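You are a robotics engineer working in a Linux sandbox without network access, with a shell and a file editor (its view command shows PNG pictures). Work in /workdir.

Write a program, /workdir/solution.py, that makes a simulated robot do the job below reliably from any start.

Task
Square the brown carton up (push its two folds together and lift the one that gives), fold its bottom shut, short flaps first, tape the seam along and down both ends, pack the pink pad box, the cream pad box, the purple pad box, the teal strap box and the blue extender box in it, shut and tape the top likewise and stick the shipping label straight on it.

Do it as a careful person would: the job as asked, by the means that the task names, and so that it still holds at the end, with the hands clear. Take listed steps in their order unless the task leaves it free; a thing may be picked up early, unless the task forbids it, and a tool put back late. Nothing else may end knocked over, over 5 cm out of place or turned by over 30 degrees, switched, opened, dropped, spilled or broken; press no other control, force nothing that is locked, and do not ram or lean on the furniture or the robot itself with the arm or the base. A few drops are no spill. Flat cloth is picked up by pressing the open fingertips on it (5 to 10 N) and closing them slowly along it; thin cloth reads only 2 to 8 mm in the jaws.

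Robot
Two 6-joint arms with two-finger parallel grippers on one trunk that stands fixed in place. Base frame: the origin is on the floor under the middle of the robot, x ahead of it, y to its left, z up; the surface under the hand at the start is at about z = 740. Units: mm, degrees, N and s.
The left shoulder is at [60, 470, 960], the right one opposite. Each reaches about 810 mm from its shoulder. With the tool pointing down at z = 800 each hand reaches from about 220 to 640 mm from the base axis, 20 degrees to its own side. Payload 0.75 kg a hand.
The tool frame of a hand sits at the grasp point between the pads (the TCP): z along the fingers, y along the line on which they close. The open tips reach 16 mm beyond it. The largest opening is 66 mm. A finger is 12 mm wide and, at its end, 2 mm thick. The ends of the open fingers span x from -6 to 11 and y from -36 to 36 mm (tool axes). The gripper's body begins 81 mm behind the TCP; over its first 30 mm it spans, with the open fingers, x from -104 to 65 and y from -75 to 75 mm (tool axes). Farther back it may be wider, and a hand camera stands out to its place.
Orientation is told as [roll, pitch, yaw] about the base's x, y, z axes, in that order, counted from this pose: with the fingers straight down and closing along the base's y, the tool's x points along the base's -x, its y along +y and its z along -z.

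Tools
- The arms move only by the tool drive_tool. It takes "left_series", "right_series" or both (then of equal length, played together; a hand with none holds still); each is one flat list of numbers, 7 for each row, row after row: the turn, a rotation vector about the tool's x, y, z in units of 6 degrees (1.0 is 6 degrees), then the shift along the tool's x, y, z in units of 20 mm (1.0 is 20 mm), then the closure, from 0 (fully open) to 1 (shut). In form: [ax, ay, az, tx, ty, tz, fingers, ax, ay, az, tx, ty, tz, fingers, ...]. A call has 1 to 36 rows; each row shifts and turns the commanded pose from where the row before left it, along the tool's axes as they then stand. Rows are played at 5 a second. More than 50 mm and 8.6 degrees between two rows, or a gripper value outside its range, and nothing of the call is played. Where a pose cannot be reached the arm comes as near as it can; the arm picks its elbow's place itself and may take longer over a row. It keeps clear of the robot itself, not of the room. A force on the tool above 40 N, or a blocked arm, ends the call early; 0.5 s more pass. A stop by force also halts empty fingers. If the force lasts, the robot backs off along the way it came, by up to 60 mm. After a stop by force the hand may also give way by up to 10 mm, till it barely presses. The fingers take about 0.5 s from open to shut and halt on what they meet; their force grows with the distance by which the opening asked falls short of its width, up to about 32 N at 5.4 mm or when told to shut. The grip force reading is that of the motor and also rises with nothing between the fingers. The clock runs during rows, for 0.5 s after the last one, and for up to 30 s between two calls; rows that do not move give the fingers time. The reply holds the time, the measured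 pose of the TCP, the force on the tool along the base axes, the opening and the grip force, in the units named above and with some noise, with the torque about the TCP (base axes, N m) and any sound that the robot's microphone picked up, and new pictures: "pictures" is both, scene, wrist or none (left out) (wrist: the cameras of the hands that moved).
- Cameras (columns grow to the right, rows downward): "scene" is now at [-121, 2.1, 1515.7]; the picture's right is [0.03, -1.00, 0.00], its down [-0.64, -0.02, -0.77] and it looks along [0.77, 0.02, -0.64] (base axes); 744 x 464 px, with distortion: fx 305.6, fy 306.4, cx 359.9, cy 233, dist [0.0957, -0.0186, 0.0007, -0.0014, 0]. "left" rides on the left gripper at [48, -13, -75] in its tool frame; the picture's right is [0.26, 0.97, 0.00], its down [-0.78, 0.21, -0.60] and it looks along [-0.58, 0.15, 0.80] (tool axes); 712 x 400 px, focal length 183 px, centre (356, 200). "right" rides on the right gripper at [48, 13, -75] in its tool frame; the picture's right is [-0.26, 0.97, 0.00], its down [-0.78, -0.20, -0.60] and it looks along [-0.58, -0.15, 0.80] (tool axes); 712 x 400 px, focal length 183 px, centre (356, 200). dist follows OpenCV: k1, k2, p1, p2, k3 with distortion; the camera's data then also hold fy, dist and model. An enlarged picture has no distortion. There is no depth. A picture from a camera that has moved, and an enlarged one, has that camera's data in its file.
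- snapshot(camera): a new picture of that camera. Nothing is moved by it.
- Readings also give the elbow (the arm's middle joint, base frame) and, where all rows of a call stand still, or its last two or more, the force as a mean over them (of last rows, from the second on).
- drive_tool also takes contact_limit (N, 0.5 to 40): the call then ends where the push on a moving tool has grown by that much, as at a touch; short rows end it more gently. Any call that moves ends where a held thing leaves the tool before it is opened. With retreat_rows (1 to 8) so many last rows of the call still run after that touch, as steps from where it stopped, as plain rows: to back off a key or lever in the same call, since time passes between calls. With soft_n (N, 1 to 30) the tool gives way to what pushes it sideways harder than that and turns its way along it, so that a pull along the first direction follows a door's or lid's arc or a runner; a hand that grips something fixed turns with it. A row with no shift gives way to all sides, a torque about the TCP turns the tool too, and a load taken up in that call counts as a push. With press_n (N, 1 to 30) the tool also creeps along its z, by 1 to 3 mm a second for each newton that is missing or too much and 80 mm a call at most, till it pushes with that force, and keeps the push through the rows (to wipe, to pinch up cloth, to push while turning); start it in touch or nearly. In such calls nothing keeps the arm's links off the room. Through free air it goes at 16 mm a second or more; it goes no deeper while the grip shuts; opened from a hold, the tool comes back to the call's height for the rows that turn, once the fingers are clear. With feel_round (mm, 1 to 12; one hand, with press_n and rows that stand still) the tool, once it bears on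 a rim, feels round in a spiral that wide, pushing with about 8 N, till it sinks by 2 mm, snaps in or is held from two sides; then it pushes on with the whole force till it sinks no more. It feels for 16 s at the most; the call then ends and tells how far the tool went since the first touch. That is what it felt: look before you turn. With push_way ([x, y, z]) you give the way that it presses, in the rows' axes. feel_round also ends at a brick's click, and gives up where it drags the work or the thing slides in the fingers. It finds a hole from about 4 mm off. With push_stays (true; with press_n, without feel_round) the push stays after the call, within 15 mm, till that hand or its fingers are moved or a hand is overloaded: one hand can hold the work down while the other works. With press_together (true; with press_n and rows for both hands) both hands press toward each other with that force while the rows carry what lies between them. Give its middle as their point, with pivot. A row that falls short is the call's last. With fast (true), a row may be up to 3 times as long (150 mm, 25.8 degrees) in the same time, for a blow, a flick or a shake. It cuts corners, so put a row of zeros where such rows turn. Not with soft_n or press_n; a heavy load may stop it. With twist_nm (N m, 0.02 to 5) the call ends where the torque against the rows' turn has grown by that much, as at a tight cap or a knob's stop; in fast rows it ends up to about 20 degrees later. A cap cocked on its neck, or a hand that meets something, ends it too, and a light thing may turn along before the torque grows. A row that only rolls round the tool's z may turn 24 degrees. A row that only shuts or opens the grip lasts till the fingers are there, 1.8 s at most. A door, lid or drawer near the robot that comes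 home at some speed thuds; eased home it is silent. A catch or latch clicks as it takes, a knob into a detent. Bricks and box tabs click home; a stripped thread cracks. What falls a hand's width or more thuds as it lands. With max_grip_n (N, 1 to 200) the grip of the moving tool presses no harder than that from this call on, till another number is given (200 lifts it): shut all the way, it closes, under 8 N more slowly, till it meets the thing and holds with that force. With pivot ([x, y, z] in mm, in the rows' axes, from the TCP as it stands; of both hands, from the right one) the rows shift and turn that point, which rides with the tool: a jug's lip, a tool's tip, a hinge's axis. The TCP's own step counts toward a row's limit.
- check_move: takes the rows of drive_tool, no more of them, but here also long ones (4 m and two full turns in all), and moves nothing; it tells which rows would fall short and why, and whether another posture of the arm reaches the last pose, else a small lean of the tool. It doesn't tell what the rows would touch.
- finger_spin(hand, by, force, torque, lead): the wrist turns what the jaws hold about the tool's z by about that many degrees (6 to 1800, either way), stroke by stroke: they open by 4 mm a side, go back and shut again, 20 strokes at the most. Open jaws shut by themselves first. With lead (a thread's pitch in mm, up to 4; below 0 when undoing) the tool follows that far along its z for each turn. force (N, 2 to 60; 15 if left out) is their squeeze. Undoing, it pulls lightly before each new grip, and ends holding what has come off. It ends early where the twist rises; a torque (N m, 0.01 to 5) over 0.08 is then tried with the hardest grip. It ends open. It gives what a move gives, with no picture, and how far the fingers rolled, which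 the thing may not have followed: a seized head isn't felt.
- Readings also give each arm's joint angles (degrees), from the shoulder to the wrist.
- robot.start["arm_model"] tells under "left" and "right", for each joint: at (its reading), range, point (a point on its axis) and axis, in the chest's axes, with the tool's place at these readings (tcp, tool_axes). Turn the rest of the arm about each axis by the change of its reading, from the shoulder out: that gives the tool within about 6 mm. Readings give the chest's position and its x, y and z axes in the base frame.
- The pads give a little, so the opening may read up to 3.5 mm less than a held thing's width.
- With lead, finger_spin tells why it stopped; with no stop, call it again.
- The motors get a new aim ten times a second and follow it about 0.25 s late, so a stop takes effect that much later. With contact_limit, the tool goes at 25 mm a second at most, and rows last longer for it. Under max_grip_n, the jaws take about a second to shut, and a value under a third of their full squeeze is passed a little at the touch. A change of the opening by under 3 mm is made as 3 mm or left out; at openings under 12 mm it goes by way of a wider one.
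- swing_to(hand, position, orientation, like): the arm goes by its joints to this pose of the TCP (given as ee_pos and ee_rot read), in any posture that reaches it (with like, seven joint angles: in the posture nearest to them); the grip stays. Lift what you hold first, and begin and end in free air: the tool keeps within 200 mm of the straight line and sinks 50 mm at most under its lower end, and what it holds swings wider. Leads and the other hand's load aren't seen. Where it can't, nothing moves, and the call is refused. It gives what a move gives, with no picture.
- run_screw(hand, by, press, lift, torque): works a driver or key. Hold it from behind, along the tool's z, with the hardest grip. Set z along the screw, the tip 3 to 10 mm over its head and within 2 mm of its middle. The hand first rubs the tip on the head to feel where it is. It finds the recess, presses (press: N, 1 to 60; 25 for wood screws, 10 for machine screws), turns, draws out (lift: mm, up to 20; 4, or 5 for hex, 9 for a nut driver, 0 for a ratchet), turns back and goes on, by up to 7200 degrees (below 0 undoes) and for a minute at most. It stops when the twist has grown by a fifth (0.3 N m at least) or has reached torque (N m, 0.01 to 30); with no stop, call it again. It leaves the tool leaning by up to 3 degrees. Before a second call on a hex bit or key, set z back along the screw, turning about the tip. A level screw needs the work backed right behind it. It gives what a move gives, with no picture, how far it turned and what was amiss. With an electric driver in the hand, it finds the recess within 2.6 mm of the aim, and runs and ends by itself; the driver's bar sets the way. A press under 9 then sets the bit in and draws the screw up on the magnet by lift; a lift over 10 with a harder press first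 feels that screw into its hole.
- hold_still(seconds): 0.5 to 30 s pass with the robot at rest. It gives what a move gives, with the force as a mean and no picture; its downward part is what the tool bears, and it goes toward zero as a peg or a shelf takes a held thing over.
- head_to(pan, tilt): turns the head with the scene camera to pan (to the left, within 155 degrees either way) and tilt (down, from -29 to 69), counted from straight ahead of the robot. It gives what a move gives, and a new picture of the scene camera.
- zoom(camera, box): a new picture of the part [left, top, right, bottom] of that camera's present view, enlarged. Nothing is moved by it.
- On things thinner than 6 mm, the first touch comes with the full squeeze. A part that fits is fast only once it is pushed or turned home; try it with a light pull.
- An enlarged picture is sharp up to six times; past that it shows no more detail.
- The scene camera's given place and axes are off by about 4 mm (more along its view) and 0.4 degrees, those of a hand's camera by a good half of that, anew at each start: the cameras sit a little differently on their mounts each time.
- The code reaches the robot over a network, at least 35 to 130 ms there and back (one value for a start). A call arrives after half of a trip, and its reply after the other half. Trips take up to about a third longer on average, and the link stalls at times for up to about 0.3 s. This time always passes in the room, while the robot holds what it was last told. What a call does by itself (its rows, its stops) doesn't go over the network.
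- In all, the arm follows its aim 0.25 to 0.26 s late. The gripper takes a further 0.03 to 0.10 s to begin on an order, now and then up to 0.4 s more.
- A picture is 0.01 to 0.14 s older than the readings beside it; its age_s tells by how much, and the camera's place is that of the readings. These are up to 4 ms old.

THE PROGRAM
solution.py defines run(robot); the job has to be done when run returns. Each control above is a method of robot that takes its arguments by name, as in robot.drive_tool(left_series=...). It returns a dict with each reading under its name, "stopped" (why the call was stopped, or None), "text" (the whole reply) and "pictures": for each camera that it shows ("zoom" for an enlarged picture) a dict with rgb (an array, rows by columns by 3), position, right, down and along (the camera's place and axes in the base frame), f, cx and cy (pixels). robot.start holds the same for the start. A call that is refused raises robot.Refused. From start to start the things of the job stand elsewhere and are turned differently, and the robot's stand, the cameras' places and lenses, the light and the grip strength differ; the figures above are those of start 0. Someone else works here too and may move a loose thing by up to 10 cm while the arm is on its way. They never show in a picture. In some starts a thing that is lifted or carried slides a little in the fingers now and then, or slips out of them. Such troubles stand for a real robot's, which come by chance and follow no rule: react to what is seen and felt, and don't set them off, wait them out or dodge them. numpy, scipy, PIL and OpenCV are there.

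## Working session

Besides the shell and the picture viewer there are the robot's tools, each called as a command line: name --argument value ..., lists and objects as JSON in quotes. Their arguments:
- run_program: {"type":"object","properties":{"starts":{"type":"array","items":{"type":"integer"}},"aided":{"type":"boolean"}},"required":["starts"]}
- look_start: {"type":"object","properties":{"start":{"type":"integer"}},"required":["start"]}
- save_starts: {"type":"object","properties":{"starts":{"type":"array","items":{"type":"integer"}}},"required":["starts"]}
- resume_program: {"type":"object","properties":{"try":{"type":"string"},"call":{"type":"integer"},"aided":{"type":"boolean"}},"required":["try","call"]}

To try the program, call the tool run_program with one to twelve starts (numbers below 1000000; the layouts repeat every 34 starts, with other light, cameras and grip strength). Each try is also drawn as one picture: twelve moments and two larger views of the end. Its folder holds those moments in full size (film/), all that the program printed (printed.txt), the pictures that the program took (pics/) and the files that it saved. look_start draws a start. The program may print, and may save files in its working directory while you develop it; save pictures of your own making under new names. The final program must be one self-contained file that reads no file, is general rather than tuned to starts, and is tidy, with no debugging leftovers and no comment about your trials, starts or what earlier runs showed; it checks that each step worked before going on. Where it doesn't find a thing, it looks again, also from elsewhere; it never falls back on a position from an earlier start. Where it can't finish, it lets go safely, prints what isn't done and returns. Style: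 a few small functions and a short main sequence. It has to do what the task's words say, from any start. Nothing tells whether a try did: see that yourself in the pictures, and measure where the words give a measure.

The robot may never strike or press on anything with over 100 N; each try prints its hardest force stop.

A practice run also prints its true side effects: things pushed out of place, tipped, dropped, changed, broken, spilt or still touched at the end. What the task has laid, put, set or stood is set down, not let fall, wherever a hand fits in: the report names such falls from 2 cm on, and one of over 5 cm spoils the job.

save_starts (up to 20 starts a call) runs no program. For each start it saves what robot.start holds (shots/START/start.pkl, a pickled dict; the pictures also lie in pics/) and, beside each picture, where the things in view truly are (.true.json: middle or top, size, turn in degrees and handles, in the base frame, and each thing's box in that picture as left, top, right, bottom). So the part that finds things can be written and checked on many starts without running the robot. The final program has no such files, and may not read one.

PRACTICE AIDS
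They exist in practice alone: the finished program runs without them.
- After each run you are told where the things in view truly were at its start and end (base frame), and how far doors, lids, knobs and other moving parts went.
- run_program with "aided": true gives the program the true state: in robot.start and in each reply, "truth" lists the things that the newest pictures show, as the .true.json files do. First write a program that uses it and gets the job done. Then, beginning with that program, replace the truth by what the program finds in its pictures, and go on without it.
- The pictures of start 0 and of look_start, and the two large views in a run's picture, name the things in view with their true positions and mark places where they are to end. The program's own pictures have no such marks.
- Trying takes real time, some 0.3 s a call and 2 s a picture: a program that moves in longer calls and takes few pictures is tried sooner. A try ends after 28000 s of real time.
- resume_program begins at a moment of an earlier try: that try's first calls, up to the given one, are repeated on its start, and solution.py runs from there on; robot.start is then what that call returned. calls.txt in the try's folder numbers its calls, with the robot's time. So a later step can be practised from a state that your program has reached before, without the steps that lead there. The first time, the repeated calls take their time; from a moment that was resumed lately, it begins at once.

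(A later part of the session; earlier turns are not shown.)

```bash
cd /workdir && sed -n 400,711p dev/steps.py
```

```text
    roll((LONG - 4, -4, 10), (LONG + 5, 6, 12), (LONG - 4, 22, 14))


def tape_along(rig, rim, R, grip, *places):
    """Rolls the tape along the seam, watching the roller. Returns how the gun then sits in the hand."""
    for along in places:
        grip = watch_roller(rig, grip)
        roll_gun(rig, rim, R, grip, (along, -2, 12))
    return grip


def tape_left_end(rig, rim, R, grip):
    """Swings the roller over the rim, presses it on the left wall, first high up, then lower down, and tips the blade onto the tape."""
    def takes(height, twist):
        """The twist makes the gun swing toward the robot, so the hand moves the other way."""
        return "rip" in roll_gun(rig, rim + (3 + 1.55 * twist) * R[:, 1], R, grip, (-LONG, height, 51), twist=-twist)

    rig.right.trim = np.zeros(6)
    roll_gun(rig, rim, R, grip, (-LONG - 10, 14, 25), (-LONG - 20, 2, 46))
    grip = measure_grip(rig, (grip[0], turn(Y, 3) @ grip[1]))
    roll_gun(rig, rim + 3 * R[:, 1], R, grip, (-LONG - 18, 0, 47))
    top = min(0, rig.right.miss[2] - 6)
    roll_gun(rig, rim + 3 * R[:, 1], R, grip, (-LONG - 14, top, 48))
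    twist = next((twist for twist in range(0, 27, 2) if takes(top, twist)), 18)
    any(takes(height, twist + more) for more, height in ((0, -16), (1, -24), (3, -26), (5, -20), (8, -26), (11, -22)))
    any("snap" in roll_gun(rig, rim + 1.5 * twist * R[:, 1], R, grip, (4 - LONG, -34, lean), twist=-twist / 2) for lean in (48, 42, 34, 26, 18))
    rig.go(rig.right, *(gun_on(rim, R, *at, grip) for at in ((-LONG - 35, -30, 36), (-LONG - 35, 70, 30), (LONG + 45, 110, 20))), step=15)


def run_tape(rig, side, grip):
    """Lays one strip of tape up the right end, along the seam and down the left end."""
    tape_right_end(rig, *follow(rig, side), grip)
    grip, seam = measure_grip(rig, grip), follow(rig, side)
    roll_gun(rig, *seam, grip, (105, 18, 12), (103, 9, 12), (101, 3, 12), (98, -2, 12))
    grip = tape_along(rig, *seam, grip, 75, 50)
    hold_beyond_seam(rig, *seam)
    seam = follow(rig, side)
    tape_left_end(rig, *seam, tape_along(rig, *seam, grip, 23, -3, -29, -55, -81, -108))


def taped(view, rim, R, xs, zs):
    """Whether the seam is of a warmer colour than the card beside it at all these places."""
    warm = lambda *ys: view.sample(tints(view.colour)[1], view.project(rim + block(xs, ys, zs) @ R.T))
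    note("  warm", view.camera, np.round([warm(-7, 7).min(), warm(-7, 7).max(), np.median(warm(-50, 50))], 2).astype(str))
    return warm(-7, 7).min() > np.median(warm(-50, 50)) + 0.25


def is_taped(rig, side):
    """Looks at the seam from above, and at each end from the hand on that side."""
    rim, R = find_rim(rig, side, "shut")
    whole = taped(rig.zoom(rim + block((-LONG, LONG), (-55, 55), (0,)) @ R.T), rim, R, range(-110, 111, 20), (3.5,))
    for arm, end in (rig.left, -1), (rig.right, 1):
        wall, eye = rim + R @ vec(end * LONG, 0, -25), rim + R @ vec(end * (LONG + 100), -20, 100)
        rig.swing(arm, eye, aim(wall - eye, -end * R[:, 1]), (False, True))
        rig.grip(arm, OPEN)
        whole &= taped(rig.snap(arm.hand), rim, R, (end * LONG,), (-10, -22, -32))
        park(rig, arm.hand)
    return whole


def put_gun(rig, place):
    """Lays the tape gun down at this place."""
    right, pose = rig.right, on_gun(place, GUN_HUNG)
    rig.enter({right: [raised(pose, 220)]}, flips=(False,))
    pose = on_gun(place, measure_grip(rig, GUN_HUNG))
    rig.go(right, raised(pose, 25), step=15)
    rig.settle(right)
    rig.go(right, raised(pose, -3), step=5)
    note("  down", gunlog(rig), thing(rig, "tape gun"))
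    rig.release(right, 46)
    rig.shift(right, 70 * Z)
    park(rig, "right")
    find(rig, "tape gun", place, 60, free=("right",))


def tape_seam(rig, side):
    """Takes the gun and tapes the seam that the left hand holds shut."""
    rim, R = follow(rig, side)
    grip = take_gun(rig)
    rig.enter({rig.right: stroke(rim, R, grip)})
    run_tape(rig, side, measure_grip(rig, grip))


def close(rig, side):
    """Folds and tapes one side. Until the top is done, the gun is laid where it is out of the way."""
    state = keep_in_reach(rig, side)
    if state == "shut" and is_taped(rig, side):
        return
    if state == "open":
        fold_flaps(rig, side)
    else:
        fold_again(rig, *find_rim(rig, side, state))
    ck("held_" + side)
    if strayed(rig, side):
        raise Failed("the carton has strayed")
    attempt(rig, tape_seam, side, hands=("right",), tries=3)
    rig.bear(rig.left, 0)
    park(rig, "left")
    put_gun(rig, rig.gun_home if side == "top" else vec(480, min(rig.gun_home[1], -560), 5))
    if not is_taped(rig, side):
        raise Failed("the tape does not stick all along")


def return_gun(rig):
    """Sees to it that the tape gun lies where it lay at first."""
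    astray = lambda: apart(find(rig, "tape gun"), rig.gun_home) > 35
    if astray():
        take_gun(rig)
        put_gun(rig, rig.gun_home)
        if astray():
            raise Failed("the tape gun is not in its place")


def lay_on_side(rig):
    tumble(rig, "carton with its bottom shut", "lying taped carton", upright_place(rig), (DEEP + FLAP, WIDE), vec(0, -50, 15))


def stand_upright(rig):
    tumble(rig, "lying taped carton", "carton with its top open", upright_place(rig), (WIDE, DEEP + 3.5), vec(0, -34, 55))


# ---------------------------------------------------------------- packing

def check_held(arm, name):
    if abs(arm.width - GOODS[name][1]) > 6:
        raise Failed(f"the {name} box is not in the hand")


def take_box(rig, arm, name, place, lean):
    """Takes a box by its long sides, after a last look from the hand."""
    foot = foot_at(rig, place)
    grasp = lambda place: on_box(name, place, foot, lean)
    pose = grasp(look_closely(rig, arm, name, place, grasp, 105, cuboid(*GOODS[name], foot)))
    for up in (35, 21):
        rig.go(arm, raised(pose, up), step=12)
        rig.settle(arm)
    rig.go(arm, pose, step=4)
    rig.show("  astride", arm)
    if arm.miss[2] < -10.5:
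        raise Failed(f"a finger has landed on the {name} box")
    rig.settle(arm, within=2.5, tries=1)
    rig.show("  at box", arm)
    rig.take(arm, pose, 14)
    check_held(arm, name)
    rig.go(arm, raised(pose, 60), step=10)
    note("  lifted", lean, arm.width, thing(rig, name))
    rig.leave(arm)
    check_held(arm, name)


def put_box(rig, arm, name, above, high):
    """Takes the held box down through the poses above(height), from high up, and lets it go."""
    rig.enter({arm: [above(high), above(0)]})
    rig.settle(arm)
    check_held(arm, name)
    rig.go(arm, *(above(up) for up in (80, 58, 42, 15) if up < high), step=12)
    rig.settle(arm, within=2.5, tries=1)
    rig.go(arm, above(0), step=4)
    rig.show(f"  put {thing(rig, name)} {state(rig)}", arm)
    check_held(arm, name)
    rig.release(arm, GOODS[name][1] + 9)
    rig.go(arm, *(above(up) for up in (20, 80, high) if up <= high), step=12)


def pack(rig, name):
    """Puts a box in the carton with the right hand. One that is hard to get at is first set down where that hand has room."""
    keep_in_reach(rig, "top")
    find(rig, name)
    _, place, _, margin = grasp_choice(rig, name, ["right"], LEANS[:1])
    if margin < 5:
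        hand, place, lean, _ = grasp_choice(rig, name, HANDS, TEST(rig, name))
        spot = relay_place(rig, name, hand, lean)
        take_box(rig, rig.arms[hand], name, place, lean)
        put_box(rig, rig.arms[hand], name, lambda up: on_box(name, spot, foot_at(rig, spot) + up, lean), 80)
        park(rig, hand)
        place = find(rig, name, spot, 40, 16)
    take_box(rig, rig.right, name, place, LEANS[0])
    carton_place = rig.places["carton"] = find(rig, "carton with its top open", rig.places["carton"], free=())
    put_box(rig, rig.right, name, lambda up: in_slot(name, carton_place, up), 215)
    del rig.places[name]
    note("  packed", thing(rig, name), state(rig))
    park(rig, "right")


# ---------------------------------------------------------------- labelling

def hanging_label(arm, values):
    """The label in this hand: how it is shifted and turned between the fingers, and how far it droops."""
    along, across, twist, droop = values
    stiff = block((-38, 38), (0, 0.5), (-38, 0))
    limp = block((-38, 38), (0, 0.5), (0, 76)) @ turn(X, droop).T
    p, R = arm.pose
    return moved([stiff, limp], p + R @ vec(across, 0, 35 + along), R @ turn(Y, twist))


def take_label(rig):
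    """Pinches the label's free end and draws it off the feeder."""
    right, place = rig.right, find(rig, "label")
    tilt = label_tilt(rig)
    at = lambda along, up, gap: on_label(place, TABLE + LABEL_LEVEL, along, up, tilt, gap)
    rig.enter({right: [at(-70, 25, 36), at(-43, -6, 36)]})
    still_there(rig, "label")
    rig.go(right, at(-68, -6, 36), step=10)
    rig.settle(right)
    rig.go(right, at(-43, -6, 36), step=4)
    rig.settle(right, within=2.5, tries=1)
    rig.play({right: [at(*row) for row in np.linspace((-43, -6, 36), (-38, 6, 0), 7)]})
    rig.grip(right, SHUT)
    rig.go(right, at(-50, 30, 0), at(-65, 90, 0), step=5)
    note("  label", tilt, thing(rig, "label"))


def lay_label(rig, rim, R):
    """Lays the held label lengthwise on the near flap, far end first, and slips the fingers off it."""
    right, spot = rig.right, rig.places["carton"] + R @ vec(0, -42, 180)
    at = lambda along, up, gap=0: on_label(spot, rim[2] + 3.5, along, up, 25, gap)
    rig.enter({right: [at(-15, 90), at(-38, 0), at(-100, 0)]})
    rig.settle(right)
    expected = vec(0, 0, 0, 15)
    target = Target(rig.zoom(np.vstack(hanging_label(right, expected)), margin=0.5), "white")
    values, (match,) = fit([target], lambda v: hanging_label(right, v), expected, [6, 5, 6, 5], (45, 25, 12, 6, 4))
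    note(f"  hanging {values} {match:.2f}", thing(rig, "shipping"))
    if match < 0.45:
        raise Failed("the label is not in the hand")
    slip = turn(Y, -values[2])
    held = lambda p, axes, closure: (p + axes @ (35 * Z - slip @ vec(values[1], 0, 35 + values[0])), axes @ slip, closure)
    rig.go(right, held(*at(-15, 75)))
    rig.settle(right)
    rig.go(right, held(*at(-15, 55)), held(*at(-29, 30)), held(*at(-38, 5)), step=4)
    rig.grip(right, opening(10))
    rig.go(right, held(*at(-85, 10, 10)), step=3)
    rig.go(right, held(*at(-110, 60, 10)), step=10)
    park(rig, "right")


def stick_label(rig):
    rim, R = find_rim(rig, "top", "shut")
    take_label(rig)
    lay_label(rig, rim, R)


def press_label(rig):
    """Presses the label down from end to end, and checks that it sits straight."""
    _, R = find_rim(rig, "top", "shut")
    place = find(rig, "stuck label", rig.places["carton"] + R @ vec(0, -42, 0), 60, 24)
    dabs = [on_top(place, along, up) for along in (0, -24, -48, 24, 48) for up in (12, -3, -7, -7, 12)]
    rig.enter({rig.right: [raised(dabs[0], 20), *dabs]})
    rig.settle(rig.right)
    rig.go(rig.right, *dabs, step=7)
    rig.show(f"  pressed {thing(rig, 'shipping')} {state(rig)}", rig.right)
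    park(rig, "right")
    find_rim(rig, "top", "shut")
    skew = find(rig, "stuck label", place, 40, 16)[2] - rig.places["carton"][2]
    note("  skew", skew)
    if abs(skew) > 6:
        print(f"The label sits {abs(skew):.0f} degrees askew.")


# ---------------------------------------------------------------- the job

def set_down(rig, arm):
    """Puts what a hand holds back where it was taken; if the way there is barred, by way of the parking place."""
    for trial in range(8):
        with suppress(Failed):
            if arm.source is not None and arm.width > 10:
                if trial % 4 == 3:
                    park(rig, arm.hand)
                if arm.width < 30 and trial < 5:
                    return put_gun(rig, rig.places["tape gun"])
                rig.enter({arm: [raised(arm.source, 60), arm.source]})
                rig.go(arm, arm.source, step=6)
            return


def let_go(rig, hands=HANDS):
    """Takes the hands away, after setting down what they hold."""
    for arm in map(rig.arms.get, hands):
        arm.load = 0
        set_down(rig, arm)
        for back in (15, 10):
            with suppress(Failed):
                rig.release(arm, min(66, arm.width + 10))
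                rig.go(arm, raised((arm.pose[0] - back * arm.pose[1][:, 2], arm.pose[1]), 20), step=10)
    for hand in hands * 2:
        with suppress(Failed):
            park(rig, hand)


def attempt(rig, step, *args, hands=HANDS, tries=5):
    """Does a step; where it fails, lets go and begins it again."""
    for rig.attempt in range(tries):
        try:
            return step(rig, *args)
        except Failed as failure:
            print(f"{step.__name__}: {failure}")
            note("FAILED", step.__name__, failure, state(rig)); rig.show("  where"); rig.snap("scene")
            let_go(rig, hands)
    raise Failed(f"{step.__name__} did not work")


JOB = [(calibrate,), (survey,), (square_up,), (turn_bottom_up,), (close, "bottom"), (lay_on_side,), (stand_upright,),
       *((pack, name) for name in GOODS), (close, "top"), (stick_label,), (press_label,), (return_gun,)]


def run(robot):
    rig = Rig(robot)
    for done, step in enumerate(JOB):
        try:
            attempt(rig, *step)
        except Failed as failure:
            print(f"Stopped, as {failure}. Not done:", ", ".join(" ".join([step.__name__, *args]) for step, *args in JOB[done:]))
            return
```

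```bash
cd /workdir && cat dev/plan.py
```

```text
# ---------------------------------------------------------------- poses of the hands

HAND = np.vstack([block((-6, 8), (-36, 36), (16,)), block((-15, 15), (-44, 44), (-20,)), block((-30, 30), (-58, 58), (-55,)),
                  block((-35, 35), (-75, -38, 0, 38, 75), (-81, -105)), block((65,), (-27, 0, 27), (-63, -92)),
                  block((-104,), (-23, 23), (-100, -138)), block((-35, 35), (-35, 35), (-150, -200))])  # its corners, fingers open
TIPPED = 14.0
HOLD = 16.0  # the newtons with which the left hand keeps the carton in place
SLIDE = 95.0  # how far the carton is taken away from the goods while its walls rise
CREEP = vec(-9, -7, -4.5)  # how the carton gives way while its flaps are folded
SLOTS = {"pink": (62, 7), "cream": (0, 4), "purple": (-62, 7), "teal": (31, 45), "blue": (-31, 45)}  # along the carton, and above the table
LEANS = [(along, across) for across in (0, 12, -12, 22, -22) for along in (20, 30, 10, 40)]  # of a hand on a box, the best first
GUN_GRIP = vec(-76, -27, -2), aim(vec(sin(34), 0, -cos(34)), Y)  # the hand, from the middle of the tape gun's roll
GUN_HUNG = GUN_GRIP[0], turn(Y, -6) @ GUN_GRIP[1]  # the same, once the gun has sagged in the jaws


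def tip(p, R, *closure):
    """The pose that puts the fingertips at p."""
    return (p - 16 * R[:, 2], R, *closure)


def raised(pose, by):
    return (pose[0] + by * Z, *pose[1:])


def on_flat(hand, flat, up):
    """Shut fingertips on this hand's part of the flat carton, leaning toward their shoulder as far as their reach needs."""
    middle, R = frame(flat, TABLE + up)
    p = middle + R @ (vec(-115, -85, 11) if hand == "left" else vec(110, 0, 13.5))
    out = (p - SHOULDER[hand]) * vec(1, 1, 0)
    lean = np.interp(norm(out), [480, 680], [0, 33])
    return tip(p + 8 * sin(lean) * Z, turn(Z, heading(out)) @ aim(vec(sin(lean), 0, -cos(lean)), Y), SHUT)


def behind_fold(flat, angle, slide=0.0, up=0.0):
    """The left fingertips behind the carton's left fold, leaning away from the wall that rises there and toward their shoulder."""
    (middle, R), tilt = frame(flat), np.interp(angle, [64, 90], [22, 50])
    axes = turn(Z, np.clip(-70 - flat[2], 0, 25)) @ aim(vec(sin(tilt), 0, -cos(tilt)), Y)
    return tip(middle + R @ vec(slide - 220, -10, up), R @ axes, SHUT)


def at_fold(flat, angle, press, slide=0.0):
    """The right fingertips pressed on the carton's right fold, which has risen by angle."""
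    (middle, R), share = frame(flat), np.interp(angle, [50, 90], [0, 1])
    tilt = 12 - 37 * share
    p = vec(33 + slide, -10, -1) + (170 - press) * vec(cos(angle), 0, sin(angle)) - 8 * share * vec(sin(tilt - 18), 0, cos(tilt - 18))
    return tip(middle + R @ p, R @ aim(vec(-sin(tilt), 0, -cos(tilt)), -Y), SHUT)


def clasp(hand, middle, R, swing, gap):
    """Open fingertips on this hand's end wall. R's x runs to the right end; swing leans the hand from straight down toward R's y."""
    inward = R[:, 0] * (1 if hand == "left" else -1)
    along = R @ vec(0, sin(swing), -cos(swing))
    z, x = sin(83) * inward + cos(83) * along, sin(83) * along - cos(83) * inward
    return tip(middle - (LONG + 2 + gap) * inward, aim(z, np.cross(z, x)), opening(44))


def own_end(hand, R):
    """The carton's axes as this hand sees them, with x running inward from its end."""
    return R if hand == "left" else R @ turn(Z, 180)


def short_flap(hand, rim, R, angle):
    """Shut fingertips that have pushed this hand's short flap in by that angle."""
    R, lean = own_end(hand, R), np.interp(angle, [0, 90, 130], [45, 40, 30])
    touch = vec(3.5 - LONG, 0, -4) + turn(Y, angle) @ vec(-6, 0, 55)
    return tip(rim + R @ touch, R @ aim(vec(sin(lean), 0, -cos(lean)), Y), SHUT)


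def long_flap(hand, rim, R, angle, inset, height, *closure):
    """Fingertips on both faces of a long flap (the left hand's is the near one) that is turned in by angle."""
    R, flap = own_end(hand, R), turn(X, -angle)
    p = vec(inset - LONG, 3.5 - WIDE, 0) + flap @ vec(0, -1.75, height)
    return tip(rim + R @ p, R @ flap @ aim(vec(1, 0, -1), Y), *closure)


def far_flap(rim, R, angle, press=0.0):
    """The right hand's shut fingertips on the middle of the far flap, which they have pushed in by angle."""
    touch = vec(0, WIDE - 3.5, -press) + turn(X, angle) @ vec(0, 8, 58)
    share = np.interp(angle, [40, 90], [0, 1])
    return tip(rim + R @ touch, R @ turn(X, -10 * share) @ turn(Y, 40 - 12 * share) @ aim(-Z, -Y), SHUT)


def near_flap(rim, R, angle, inset=62.0):
    """The left hand's open fingers, nearly level. One has pushed the near flap in by angle; at 90 they span the seam."""
    touch = vec(inset - LONG, 36.5 - WIDE, 8) + turn(X, -angle) @ vec(0, -3.5, 52)
    return tip(rim + R @ touch, R @ turn(Z, 22) @ aim(vec(cos(24), 0, -sin(24)), Y), OPEN)


def beyond_seam(rim, R):
    """The left hand's fingertips on the far flap, clear of the tape gun's way."""
    return tip(rim + R @ vec(-98, 70, 8), R @ turn(Z, -27) @ aim(vec(cos(19), 0, -sin(19)), Y), opening(18))


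def on_gun(place, grip=GUN_GRIP):
    """The hand on the handle of the tape gun that lies at this place."""
    middle, R = frame(place, TABLE + GUN_LEVEL)
    return middle + R @ grip[0], R @ grip[1]


def gun_on(rim, R, along, height, lean, grip):
    """The hand's pose when the gun's roller is at this place over the seam and its handle leans to the left by lean.

    A handle that leans far is also tipped toward the robot, which keeps the hand within easy reach.
    """
    axes = R @ turn(X, np.interp(lean, [25, 46], [0, TIPPED])) @ turn(Y, -lean) @ np.column_stack([-Z, X, -Y])
    return rim + R @ vec(along, 0, height) + axes @ (grip[0] - ROLLER), axes @ grip[1]


def stroke(rim, R, grip):
    """The corners of the hand's way when it tapes."""
    stops = (LONG + 30, 40, 20), (LONG + 25, -28, 9), (LONG - 4, 22, 14), (-100, 12, 12), (-LONG - 24, 2, 47), (-LONG, -28, 52)
    poses = [gun_on(rim, R, *at, grip) for at in stops]
    return [*poses[:2], gun_on(rim, R, LONG, -28, 9, (grip[0], grip[1] @ turn(Z, 20))), *poses[2:]]


def on_box(name, place, foot, lean):
    """Fingertips on the long sides of a box that stands so high off the table. They lean along its heading and across it."""
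    top, R = frame(place, TABLE + foot + GOODS[name][2])
    return tip(top + R @ vec(8, 0, -16), R @ turn(X, lean[1]) @ aim(vec(sin(lean[0]), 0, -cos(lean[0])), Y))


def in_slot(name, carton_place, up=0.0):
    """The right hand with a box so far over its place in the carton, leaning so as to keep clear of the flaps."""
    along, foot = SLOTS[name]
    place = carton_place + turn(Z, carton_place[2]) @ vec(along * np.interp(up, [42, 58], [1, 0.8]), np.interp(up, [30, 80], [6, 18]), 90)
    return on_box(name, place, foot + up + abs(along) / 12, (20, -along / 5))


def on_label(place, level, along, up, tilt, gap=0.0):
    """Fingers above and below the near end of a label, pointing along it and down by tilt. The lower tip is at along and up."""
    middle, R = frame(place, level)
    axes = R @ aim(vec(cos(tilt), 0, -sin(tilt)), Z)
    return tip(middle + R @ vec(along, 0, up) + gap / 2 * axes[:, 1], axes, opening(gap))


def on_top(place, along, up):
    """The right hand's open fingertips side by side on the label that lies at this place on the carton."""
    middle, R = frame(place, TABLE + UNDER["top"] + 2 * DEEP + 3.5)
    return tip(middle + R @ vec(along, 0, up), R @ aim(-Z, -Y), opening(46))


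# ---------------------------------------------------------------- choosing places

STAND = 182.0  # the x at which the robot's own base plate ends
BULK = {"stand": [block((0, STAND + 10), (-700, 700), (40, 103))], "goods board": cuboid(*BOARD),
        "label": [block((-57, 80), (-70, 70), (0, 75))],
        "tape gun": [block((-54, 54), (-22, 22), (0, 58)), block((-38, 38), (-38, 38), (0, 58)), block((-22, 22), (-54, 54), (0, 58)),
                     block((-190, -40), (-38, -16), (0, 46)), block((40, 117), (-73, -25), (0, 58))],
        **{name: cuboid(*size, 8) for name, size in GOODS.items()}}


def room(points, bulks):
    """The least distance from some points to some blocks, each given with its place."""
    least = np.inf
    for solids, place in bulks:
        origin, R = frame(place)
        local = (points - origin) @ R
        for solid in solids:
            outside = np.maximum(solid.min(0) - local, local - solid.max(0))
            least = min(least, (np.linalg.norm(np.maximum(outside, 0), axis=1) + np.minimum(outside.max(1), 0)).min())
    return least


def in_the_way(rig, *but):
    return [(BULK[name], place) for name, place in {**rig.places, "stand": vec(0, 0, 0)}.items() if name in BULK and name not in but]


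def corners_of(*poses, fingers=66):
    hand = HAND - (HAND[:, 2:] > -60) * np.sign(HAND) * vec(0, 33 - fingers / 2, 0)
    return np.vstack([hand @ pose[1].T + pose[0] for pose in poses])


def footprint(place, half_length, half_width):
    xs, ys = np.linspace(-half_length, half_length, 13), np.linspace(-half_width, half_width, 9)
    return placed([np.vstack([block(xs, ys[[0, -1]], (4,)), block(xs[[0, -1]], ys, (4,))])], *place)[0]


def best(candidates, margins, enough=np.inf):
    """The candidate whose least margin is the greatest, or the first one with enough of it."""
    found = -np.inf, None
    for candidate in candidates:
        least = np.inf
        for margin in margins(candidate):
            least = min(least, margin)
            if least <= found[0]:
                break
        else:
            found = least, candidate
            if least >= enough:
                break
    note(f"  best {found[0]:.0f} {found[1]}")
    return found[1]


def squaring_place(rig, flat):
    """The nearest place from which both hands get at the flat carton's folds, with the left arm stiff against the push."""
    def margins(place):
        lefts, right = [behind_fold(place, 0), behind_fold(place, 76, SLIDE, 10), behind_fold(place, 90, SLIDE, 10)], at_fold(place, 2, -13)
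        yield 52 - heading(lefts[0][0] - SHOULDER["left"]) + place[2]
        yield comfort("left", lefts) * 0.7
        yield footprint(place, 140, DEEP)[:, 0].min() - rig.edge + 8
        yield footprint(place, 206, 137)[:, 0].min() - STAND
        yield room(corners_of(*lefts, fingers=0), in_the_way(rig)) + 3
        yield room(corners_of(right, fingers=0), in_the_way(rig))
        yield room(footprint(place, 206, 137), in_the_way(rig)) + 3
        yield room(footprint((flat + place) / 2, 206, 137), in_the_way(rig)) + 10

    turns = np.arange(0, max(1, -78 - flat[2]), 7)
    shifts = sorted(block(range(-60, 61, 10), range(-100, 21, 20), turns), key=lambda shift: norm(shift * vec(1, 1, 2)))
    return best([flat + turn(Z, flat[2]) @ shift for shift in shifts], margins, 8)


def gun_margins(place, height, gun):
    """How far the carton is from the tape gun, and from the hand that takes it."""
    yield room(footprint(place, LONG, WIDE), [(BULK["tape gun"], gun)]) / 2
    yield room(corners_of(on_gun(gun), fingers=45), [(cuboid(2 * LONG, 2 * WIDE, height), place)]) / 2


def taping_margins(rig, place, height):
    """How well the hands can hold and tape a carton of this height, and fetch the gun past it."""
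    rim, R = frame(place, TABLE + height)
    on_table = np.sort((rim + block((-LONG, LONG), (-WIDE,), (0,)) @ R.T)[:, 0]) - rig.edge
    yield min((on_table[0] + 50) / 2, on_table[1] / 2.5)
    yield comfort("right", stroke(rim, R, GUN_HUNG))
    yield inverse("right", *stroke(rim, R, GUN_HUNG)[-2])[2] - 35
    yield comfort("left", [beyond_seam(rim, R)])
    yield from gun_margins(place, height, rig.places["tape gun"])


def closing_margins(rig, place, height):
    """How well both hands can fold the flaps of a carton of this height, and then tape them."""
    rim, R = frame(place, TABLE + height)
    yield room(footprint(place, LONG, WIDE) + 40 * Z, in_the_way(rig)) / 2
    yield room(footprint(place, LONG, WIDE), in_the_way(rig)) / 2
    yield from taping_margins(rig, place + CREEP, height)
    for hand in HANDS:
        last = [near_flap(rim, R, 0), near_flap(rim, R, 90)] if hand == "left" else [far_flap(rim, R, 25), far_flap(rim, R, 90)]
        yield comfort(hand, last + [short_flap(hand, rim, R, 105), long_flap(hand, rim, R, 0, 40, 100), long_flap(hand, rim, R, 50, 40, 0)])


def clasp_margins(rig, place, before, after):
    """How well both hands get at the end walls, and turn with them, between two holds: each across the carton and above the table."""
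    middle, R = frame(place)
    for hand in HANDS:
        poses = [clasp(hand, middle + R @ vec(0, across, height + up), R, swing, gap)
                 for (across, height), swing, gap, up in ((before, 90, 25, 0), (after, 0, -8, 0), (after, 0, 8, 0), (after, 0, 20, 35))]
        yield room(corners_of(*poses), in_the_way(rig))
        yield max(ease(hand, poses, flipped) for flipped in (False, True)) + 5


def work_place(margins):
    """The best place for closing the carton."""
    rough = best(block(range(320, 461, 20), range(-80, -281, -20), range(-54, -91, -6)), margins)
    return best(rough + block((0, -10, 10), (0, -10, 10), (0, -2, 2)), margins)


def bottom_up_place(rig):
    def margins(place):
        yield from closing_margins(rig, place, 2 * DEEP + FLAP)
        yield from clasp_margins(rig, place, (55, DEEP + FLAP), (55, DEEP + FLAP))
        yield from clasp_margins(rig, place + CREEP, (-50, DEEP + FLAP + 15), (55, DEEP + FLAP))

    return work_place(margins)


def upright_place(rig):
    def margins(place):
        yield from closing_margins(rig, place, 2 * DEEP + 3.5)
        yield from gun_margins(place + CREEP, 2 * DEEP + 7, rig.gun_home)
        yield comfort("right", [in_slot(name, place, up) for name in ("pink", "purple") for up in (0, 215)])
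        yield from clasp_margins(rig, place, (-34, WIDE + 55), (55, DEEP + 37))

    return work_place(margins)


def grasp_margins(rig, name, hand, place, lean):
    """How well a hand gets at a box that stands at this place."""
    pose = on_box(name, place, foot_at(rig, place), lean)
    yield room(corners_of(pose), in_the_way(rig, name, "goods board") + [(carton(3.5, FLAP), rig.places["carton"])]) + 5
    yield comfort(hand, [pose, raised(pose, 70)])


def grasp_choice(rig, name, hands, leans):
    """The hand for a box, its place, headed away from the end that suits best, the lean and how well all that does."""
    margins = lambda choice: (min(margin, 14) - abs(choice[2][1]) / 4 for margin in grasp_margins(rig, name, *choice))
    choice = best([(hand, rig.places[name] + end * Z, lean) for lean in leans for hand in hands for end in (0, 180)], margins, 10)
    return (*choice, min(margins(choice)))


def relay_place(rig, name, hand, lean):
    """Where a hand can set a box down for the right one to pack: on the table or well on the board."""
    others = in_the_way(rig, name, "goods board") + [(carton(3.5, FLAP), rig.places["carton"])]

    def margins(place):
        rim = footprint(place, *np.divide(GOODS[name][:2], 2))
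        yield place[0] - rig.edge - 25
        yield room(footprint(place, GOODS[name][0] / 2, 40) + 20 * Z, others)
        yield board_margin(rig, place) - 25 if foot_at(rig, place) else room(rim, [(BULK["goods board"], rig.places["goods board"])]) + 8
        yield from grasp_margins(rig, name, "right", place, LEANS[0])
        yield from grasp_margins(rig, name, hand, place, lean)

    return best(sorted(block(range(260, 521, 15), range(-120, 121, 15), range(-60, 61, 20)), key=lambda place: norm(place - vec(310, 20, 20))), margins, 20)


def board_margin(rig, place):
    """How far a place lies inside the goods board."""
    middle, R = frame(rig.places["goods board"])
    return (np.divide(BOARD[:2], 2) - np.abs((frame(place)[0] - middle) @ R)[:2]).min()


def foot_at(rig, place):
    return BOARD[2] * (board_margin(rig, place) > 0)


def label_tilt(rig):
    """The flattest tilt at which the right hand gets at the label past the carton."""
    def margins(tilt):
        poses = [on_label(rig.places["label"], TABLE + LABEL_LEVEL, along, -6, tilt, 36) for along in (-68, -43)]
        yield room(corners_of(*poses, fingers=36), in_the_way(rig, "label") + [(carton(3.5, 3.5), rig.places["carton"])])
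        yield comfort("right", poses)

    return best(range(25, 70, 5), margins, 12)
```

```bash
cd /workdir && cp -r dev dev_ctx16 && cat dev/g1.py | head -40 && python3 dev/g1.py 2>&1 | cut -c1-170 | head -40
```

```text
exec(open('/workdir/dev/off.py').read())
note=lambda *a:None
for n in range(34):
    g=FakeRig(n); pl=g.places['tape gun']; pose=on_gun(pl)
    way=[(pose[0]-170*pose[1][:,2],pose[1]),pose]
    e=[ease('right',way,f) for f in (False,True)]; f=e[1]>e[0]
    e2=[ease('right',[pose,raised(pose,260)],k) for k in (False,True)]
    print(n,pl.round(),'ease',np.round(e),'lift',np.round(e2),'q',inverse('right',*pose,f).round(),'up260',inverse('right',*raised(pose,260),f).round()[3:])
0 [ 510. -440.  -11.] ease [8. 8.] lift [7. 7.] q [   9.   22.  139. -141.   17.  158.] up260 [-16.  45.  28.]
1 [ 467. -358.    3.] ease [6. 6.] lift [2. 2.] q [  19.   20.  146. -154.   20.  168.] up260 [-13.  45.  22.]
2 [ 412. -593.    4.] ease [20. 21.] lift [20. 20.] q [-44.  19. 146. -70. -26.  25.] up260 [-150.  -57.  120.]
3 [ 547. -491.    8.] ease [8. 8.] lift [7. 7.] q [ -14.   26.  129.  117.   14. -137.] up260 [ 17.  45. -31.]
4 [ 466. -444.   24.] ease [18. 18.] lift [16. 16.] q [ -17.   21.  141.  113.   23. -150.] up260 [ 27.  52. -53.]
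5 [ 505. -476.   26.] ease [19. 19.] lift [19. 19.] q [ -21.   25.  130.   90.   24. -131.] up260 [ 30.  55. -60.]
6 [ 474. -443.    9.] ease [6. 6.] lift [3. 3.] q [  -7.   20.  145.  153.   20. -168.] up260 [ 13.  45. -23.]
7 [ 483. -543.   -3.] ease [8. 8.] lift [6. 6.] q [ -21.   21.  142.  145.   18. -162.] up260 [ 15.  45. -27.]
8 [ 544. -363.   18.] ease [3. 3.] lift [2. 2.] q [   5.   26.  129.  137.   11. -148.] up260 [ 11.  43. -19.]
9 [ 554. -418.   13.] ease [5. 5.] lift [4. 4.] q [  -3.   26.  128.  129.   11. -142.] up260 [ 13.  44. -22.]
10 [ 529. -540.   10.] ease [14. 14.] lift [14. 14.] q [ -24.   26.  128.  100.   19. -130.] up260 [ 24.  50. -46.]
11 [ 518. -423.   32.] ease [19. 19.] lift [19. 19.] q [ -14.   27.  127.   87.   24. -127.] up260 [ 29.  55. -58.]
12 [ 489. -485.    3.] ease [5. 5.] lift [-1. -1.] q [ -12.   21.  143.  153.   18. -166.] up260 [ 12.  44. -21.]
13 [ 480. -453.   -7.] ease [2. 3.] lift [-25. -25.] q [  3.  19. 146.  16. -20.  -7.] up260 [ 172.  -44. -167.]
14 [ 468. -378.   27.] ease [14. 14.] lift [12. 12.] q [  -4.   21.  141.  125.   21. -154.] up260 [ 23.  49. -42.]
15 [ 491. -580.    7.] ease [16. 16.] lift [16. 16.] q [ -33.   24.  133.  101.   21. -137.] up260 [ 27.  52. -52.]
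16 [ 454. -378.    2.] ease [3. 5.] lift [-7. -7.] q [ 16.  18. 149.  20. -22.  -8.] up260 [ 169.  -45. -161.]
17 [ 459. -400.    8.] ease [-62. -59.] lift [-68. -67.] q [  5.  18. 149.  -5. -21.   2.] up260 [-177.  -44.  175.]
18 [ 462. -477.   11.] ease [13. 13.] lift [11. 11.] q [ -17.   19.  146.  135.   22. -161.] up260 [ 21.  48. -38.]
19 [ 538. -422.   14.] ease [7. 7.] lift [5. 5.] q [  -4.   25.  131.  130.   13. -146.] up260 [ 15.  44. -26.]
20 [ 504. -490.    0.] ease [3. 3.] lift [-15. -15.] q [ -11.   21.  140.  157.   16. -167.] up260 [  9.  43. -16.]
21 [ 476. -532.   19.] ease [20. 20.] lift [20. 20.] q [ -31.   24.  134.   93.   25. -138.] up260 [ 31.  57. -63.]
22 [ 488. -419.    5.] ease [-47. -47.] lift [-73. -73.] q [  2.  20. 144.  -7. -18.   3.] up260 [-177.  -43.  175.]
23 [ 523. -418.    3.] ease [-117. -117.] lift [-121. -121.] q [  3.  23. 137.  -1. -13.   0.] up260 [-180.  -42.  180.]
24 [ 453. -370.    6.] ease [-4. -2.] lift [-25. -25.] q [ 15.  18. 149.  14. -22.  -5.] up260 [ 173.  -44. -167.]
25 [ 447. -375.   11.] ease [-88. -85.] lift [-84. -83.] q [  9.  18. 150.  -3. -22.   1.] up260 [-179.  -44.  177.]
26 [ 522. -513.    7.] ease [11. 11.] lift [9. 9.] q [ -19.   24.  133.  120.   16. -143.] up260 [ 20.  46. -36.]
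27 [ 558. -573.   -2.] ease [7. 7.] lift [6. 6.] q [ -22.   28.  124.  112.   12. -129.] up260 [ 15.  45. -27.]
28 [ 471. -337.   10.] ease [-4. -4.] lift [-37. -37.] q [  18.   20.  144. -166.   18.  173.] up260 [-6. 43. 11.]
29 [ 489. -472.    0.] ease [-7. -7.] lift [-41. -41.] q [  -7.   20.  144.  167.   18. -174.] up260 [  6.  43. -10.]
30 [ 484. -462.    6.] ease [6. 6.] lift [2. 2.] q [  -9.   20.  144.  152.   19. -166.] up260 [ 13.  44. -22.]
31 [ 492. -365.   -2.] ease [9. 9.] lift [8. 8.] q [  19.   21.  141. -139.   18.  159.] up260 [-17.  45.  30.]
32 [ 480. -538.    8.] ease [16. 16.] lift [14. 14.] q [ -27.   22.  138.  115.   21. -147.] up260 [ 25.  50. -47.]
33 [ 527. -487.   10.] ease [10. 10.] lift [9. 9.] q [ -15.   24.  132.  120.   16. -142.] up260 [ 19.  46. -35.]
```

```bash
cd /workdir && grep -n "def park" -A22 dev/vision.py && grep -n "def find(" -A30 dev/vision.py && grep -n "def locate" -A25 dev/vision.py && cat dev/ed.py
```

```text
306:def park(rig, *hands):
307-    rig.leave(*map(rig.arms.get, hands))
308-    for arm in map(rig.arms.get, hands):
309-        side = np.sign(SHOULDER[arm.hand][1])
310-        if norm(arm.pose[0] - vec(220, 400 * side, 1100)) > 15:
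311-            rig.swing(arm, vec(220, 400 * side, 1100), turn(Z, -20 * side) @ DOWN)
312-
313-
314-def survey_poses(arm, middle):
315-    """Four unlike postures from which a hand's camera sees a place."""
316-    out = (middle - SHOULDER[arm.hand]) * vec(1, 1, 0)
317-    ahead, side = unit(out), np.cross(Z, unit(out))
318-    for back, aside, height, twist in ((30, 0, 270, 0), (50, 120, 240, 50), (140, 0, 340, 0), (50, -110, 240, -50)):
319-        p = middle - (back + 0.85 * max(0, norm(out) - 560)) * ahead + aside * side + height * Z
320-        yield p, aim(middle - p, side) @ turn(Z, twist) @ turn(Y, 10)
321-
322-
323-def calibrate(rig):
324-    """Finds the joints' zero errors and the cameras' mounting errors from many views of the flat carton."""
325-    park(rig, *HANDS)
326-    rig.look_ahead()
327-    place = find(rig, "flat carton", (440, -150, -90), 230)
328-    targets = [Target(rig.zoom(np.vstack(placed(flat_carton(), *place))), "card")]
237:def find(rig, name, guess=None, radius=110, turns=40, free=HANDS):
238-    """Finds a thing with the scene camera; failing that, farther afield with the free hands parked, then with their cameras."""
239-    guess = np.array(rig.places[name] if guess is None else guess, float)
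240-
241-    def views():
242-        yield rig.zoom(surroundings(name, guess, radius), margin=0), radius, turns
243-        park(rig, *free)
244-        yield rig.zoom(surroundings(name, guess, radius + 80), margin=0), radius + 80, min(88, turns + 24)
245-        for arm in map(rig.arms.get, free):
246-            for pose in [pose for pose in survey_poses(arm, frame(guess, TABLE + 120)[0]) if slack(arm.hand, *pose) > 10][:2]:
247-                rig.swing(arm, *pose)
248-                view = rig.snap(arm.hand)
249-                park(rig, arm.hand)
250-                yield view, radius + 40, turns
251-
252-    for view, *scope in views():
253-        place, quality = locate(view, name, guess, *scope)
254-        if quality > SURE:
255-            rig.places[name] = place
256-            return place
257-    raise Failed(f"the {name} was not found")
258-
259-
260-def upper_face(view, place):
261-    """How the upper side of the carton looks."""
262-    top, R = frame(place, TABLE + 2 * DEEP + FLAP)
263-    pixels = view.project(top + block(range(-90, 91, 15), range(-60, 61, 10), (0,)) @ R.T)
264-    light, warm, _ = (view.sample(tint, pixels) for tint in tints(view.colour))
265-    return "hollow" if np.median(light) < 0.7 else "taped" if np.percentile(warm, 90) > np.median(warm) + 0.35 else "plain"
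266-
267-
220:def locate(view, name, guess, radius, turns=40, solids=None):
221-    """The place (x, y, heading) within radius of a guess where a thing best fits one picture, and how well: up to 2."""
222-    target, solids = Target(view, SHAPES[name][0]), solids or SHAPES[name][1]
223-    place, score = search(target, solids, guess, radius, np.arange(-turns, turns + 1, 8))
224-    place, score = search(target, solids, place, 25, np.arange(-6, 7, 2))
225-    scale = view.focal[0] / norm(view.eye - frame(place)[0])
226-    fits = [fit([target], lambda v: placed(solids, *v), start, [8, 8, 5], np.ceil(scale * vec(10, 5, 2) + 2)) for start in (place, guess)]
227-    place, (match,) = max(fits, key=lambda found: found[1])
228-    note(f"  locate {name} {view.camera} {place} score {score:.2f} match {match:.2f}")
229-    return place, score + match * (score > 0.4)
230-
231-
232-def surroundings(name, guess, radius):
233-    corners = np.vstack(placed(SHAPES[name][1], *guess))
234-    return np.vstack([corners + radius * way for way in (X, -X, Y, -Y)])
235-
236-
237-def find(rig, name, guess=None, radius=110, turns=40, free=HANDS):
238-    """Finds a thing with the scene camera; failing that, farther afield with the free hands parked, then with their cameras."""
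239-    guess = np.array(rig.places[name] if guess is None else guess, float)
240-
241-    def views():
242-        yield rig.zoom(surroundings(name, guess, radius), margin=0), radius, turns
243-        park(rig, *free)
244-        yield rig.zoom(surroundings(name, guess, radius + 80), margin=0), radius + 80, min(88, turns + 24)
245-        for arm in map(rig.arms.get, free):
C,V,P,S,D=['/workdir/dev/%s.py'%x for x in('core','vision','plan','steps','dbg')]
def sub(f,a,b):
    s=open(f).read(); assert s.count(a)==1,(f,s.count(a),a); open(f,'w').write(s.replace(a,b))
def redef(f,name,new):
    "replace top-level def name (up to the next top-level statement) by new"
    import re
    s=open(f).read(); m=re.search(r'^def '+name+r'\(.*?(?=^\S)',s+'\nX',re.S|re.M); assert m,name
    m2=re.compile(r'^\S',re.M).search(s+'\nX',m.start()+1); open(f,'w').write(s[:m.start()]+(new.strip('\n')+'\n\n\n' if new.strip() else '')+s[m2.start():])
```

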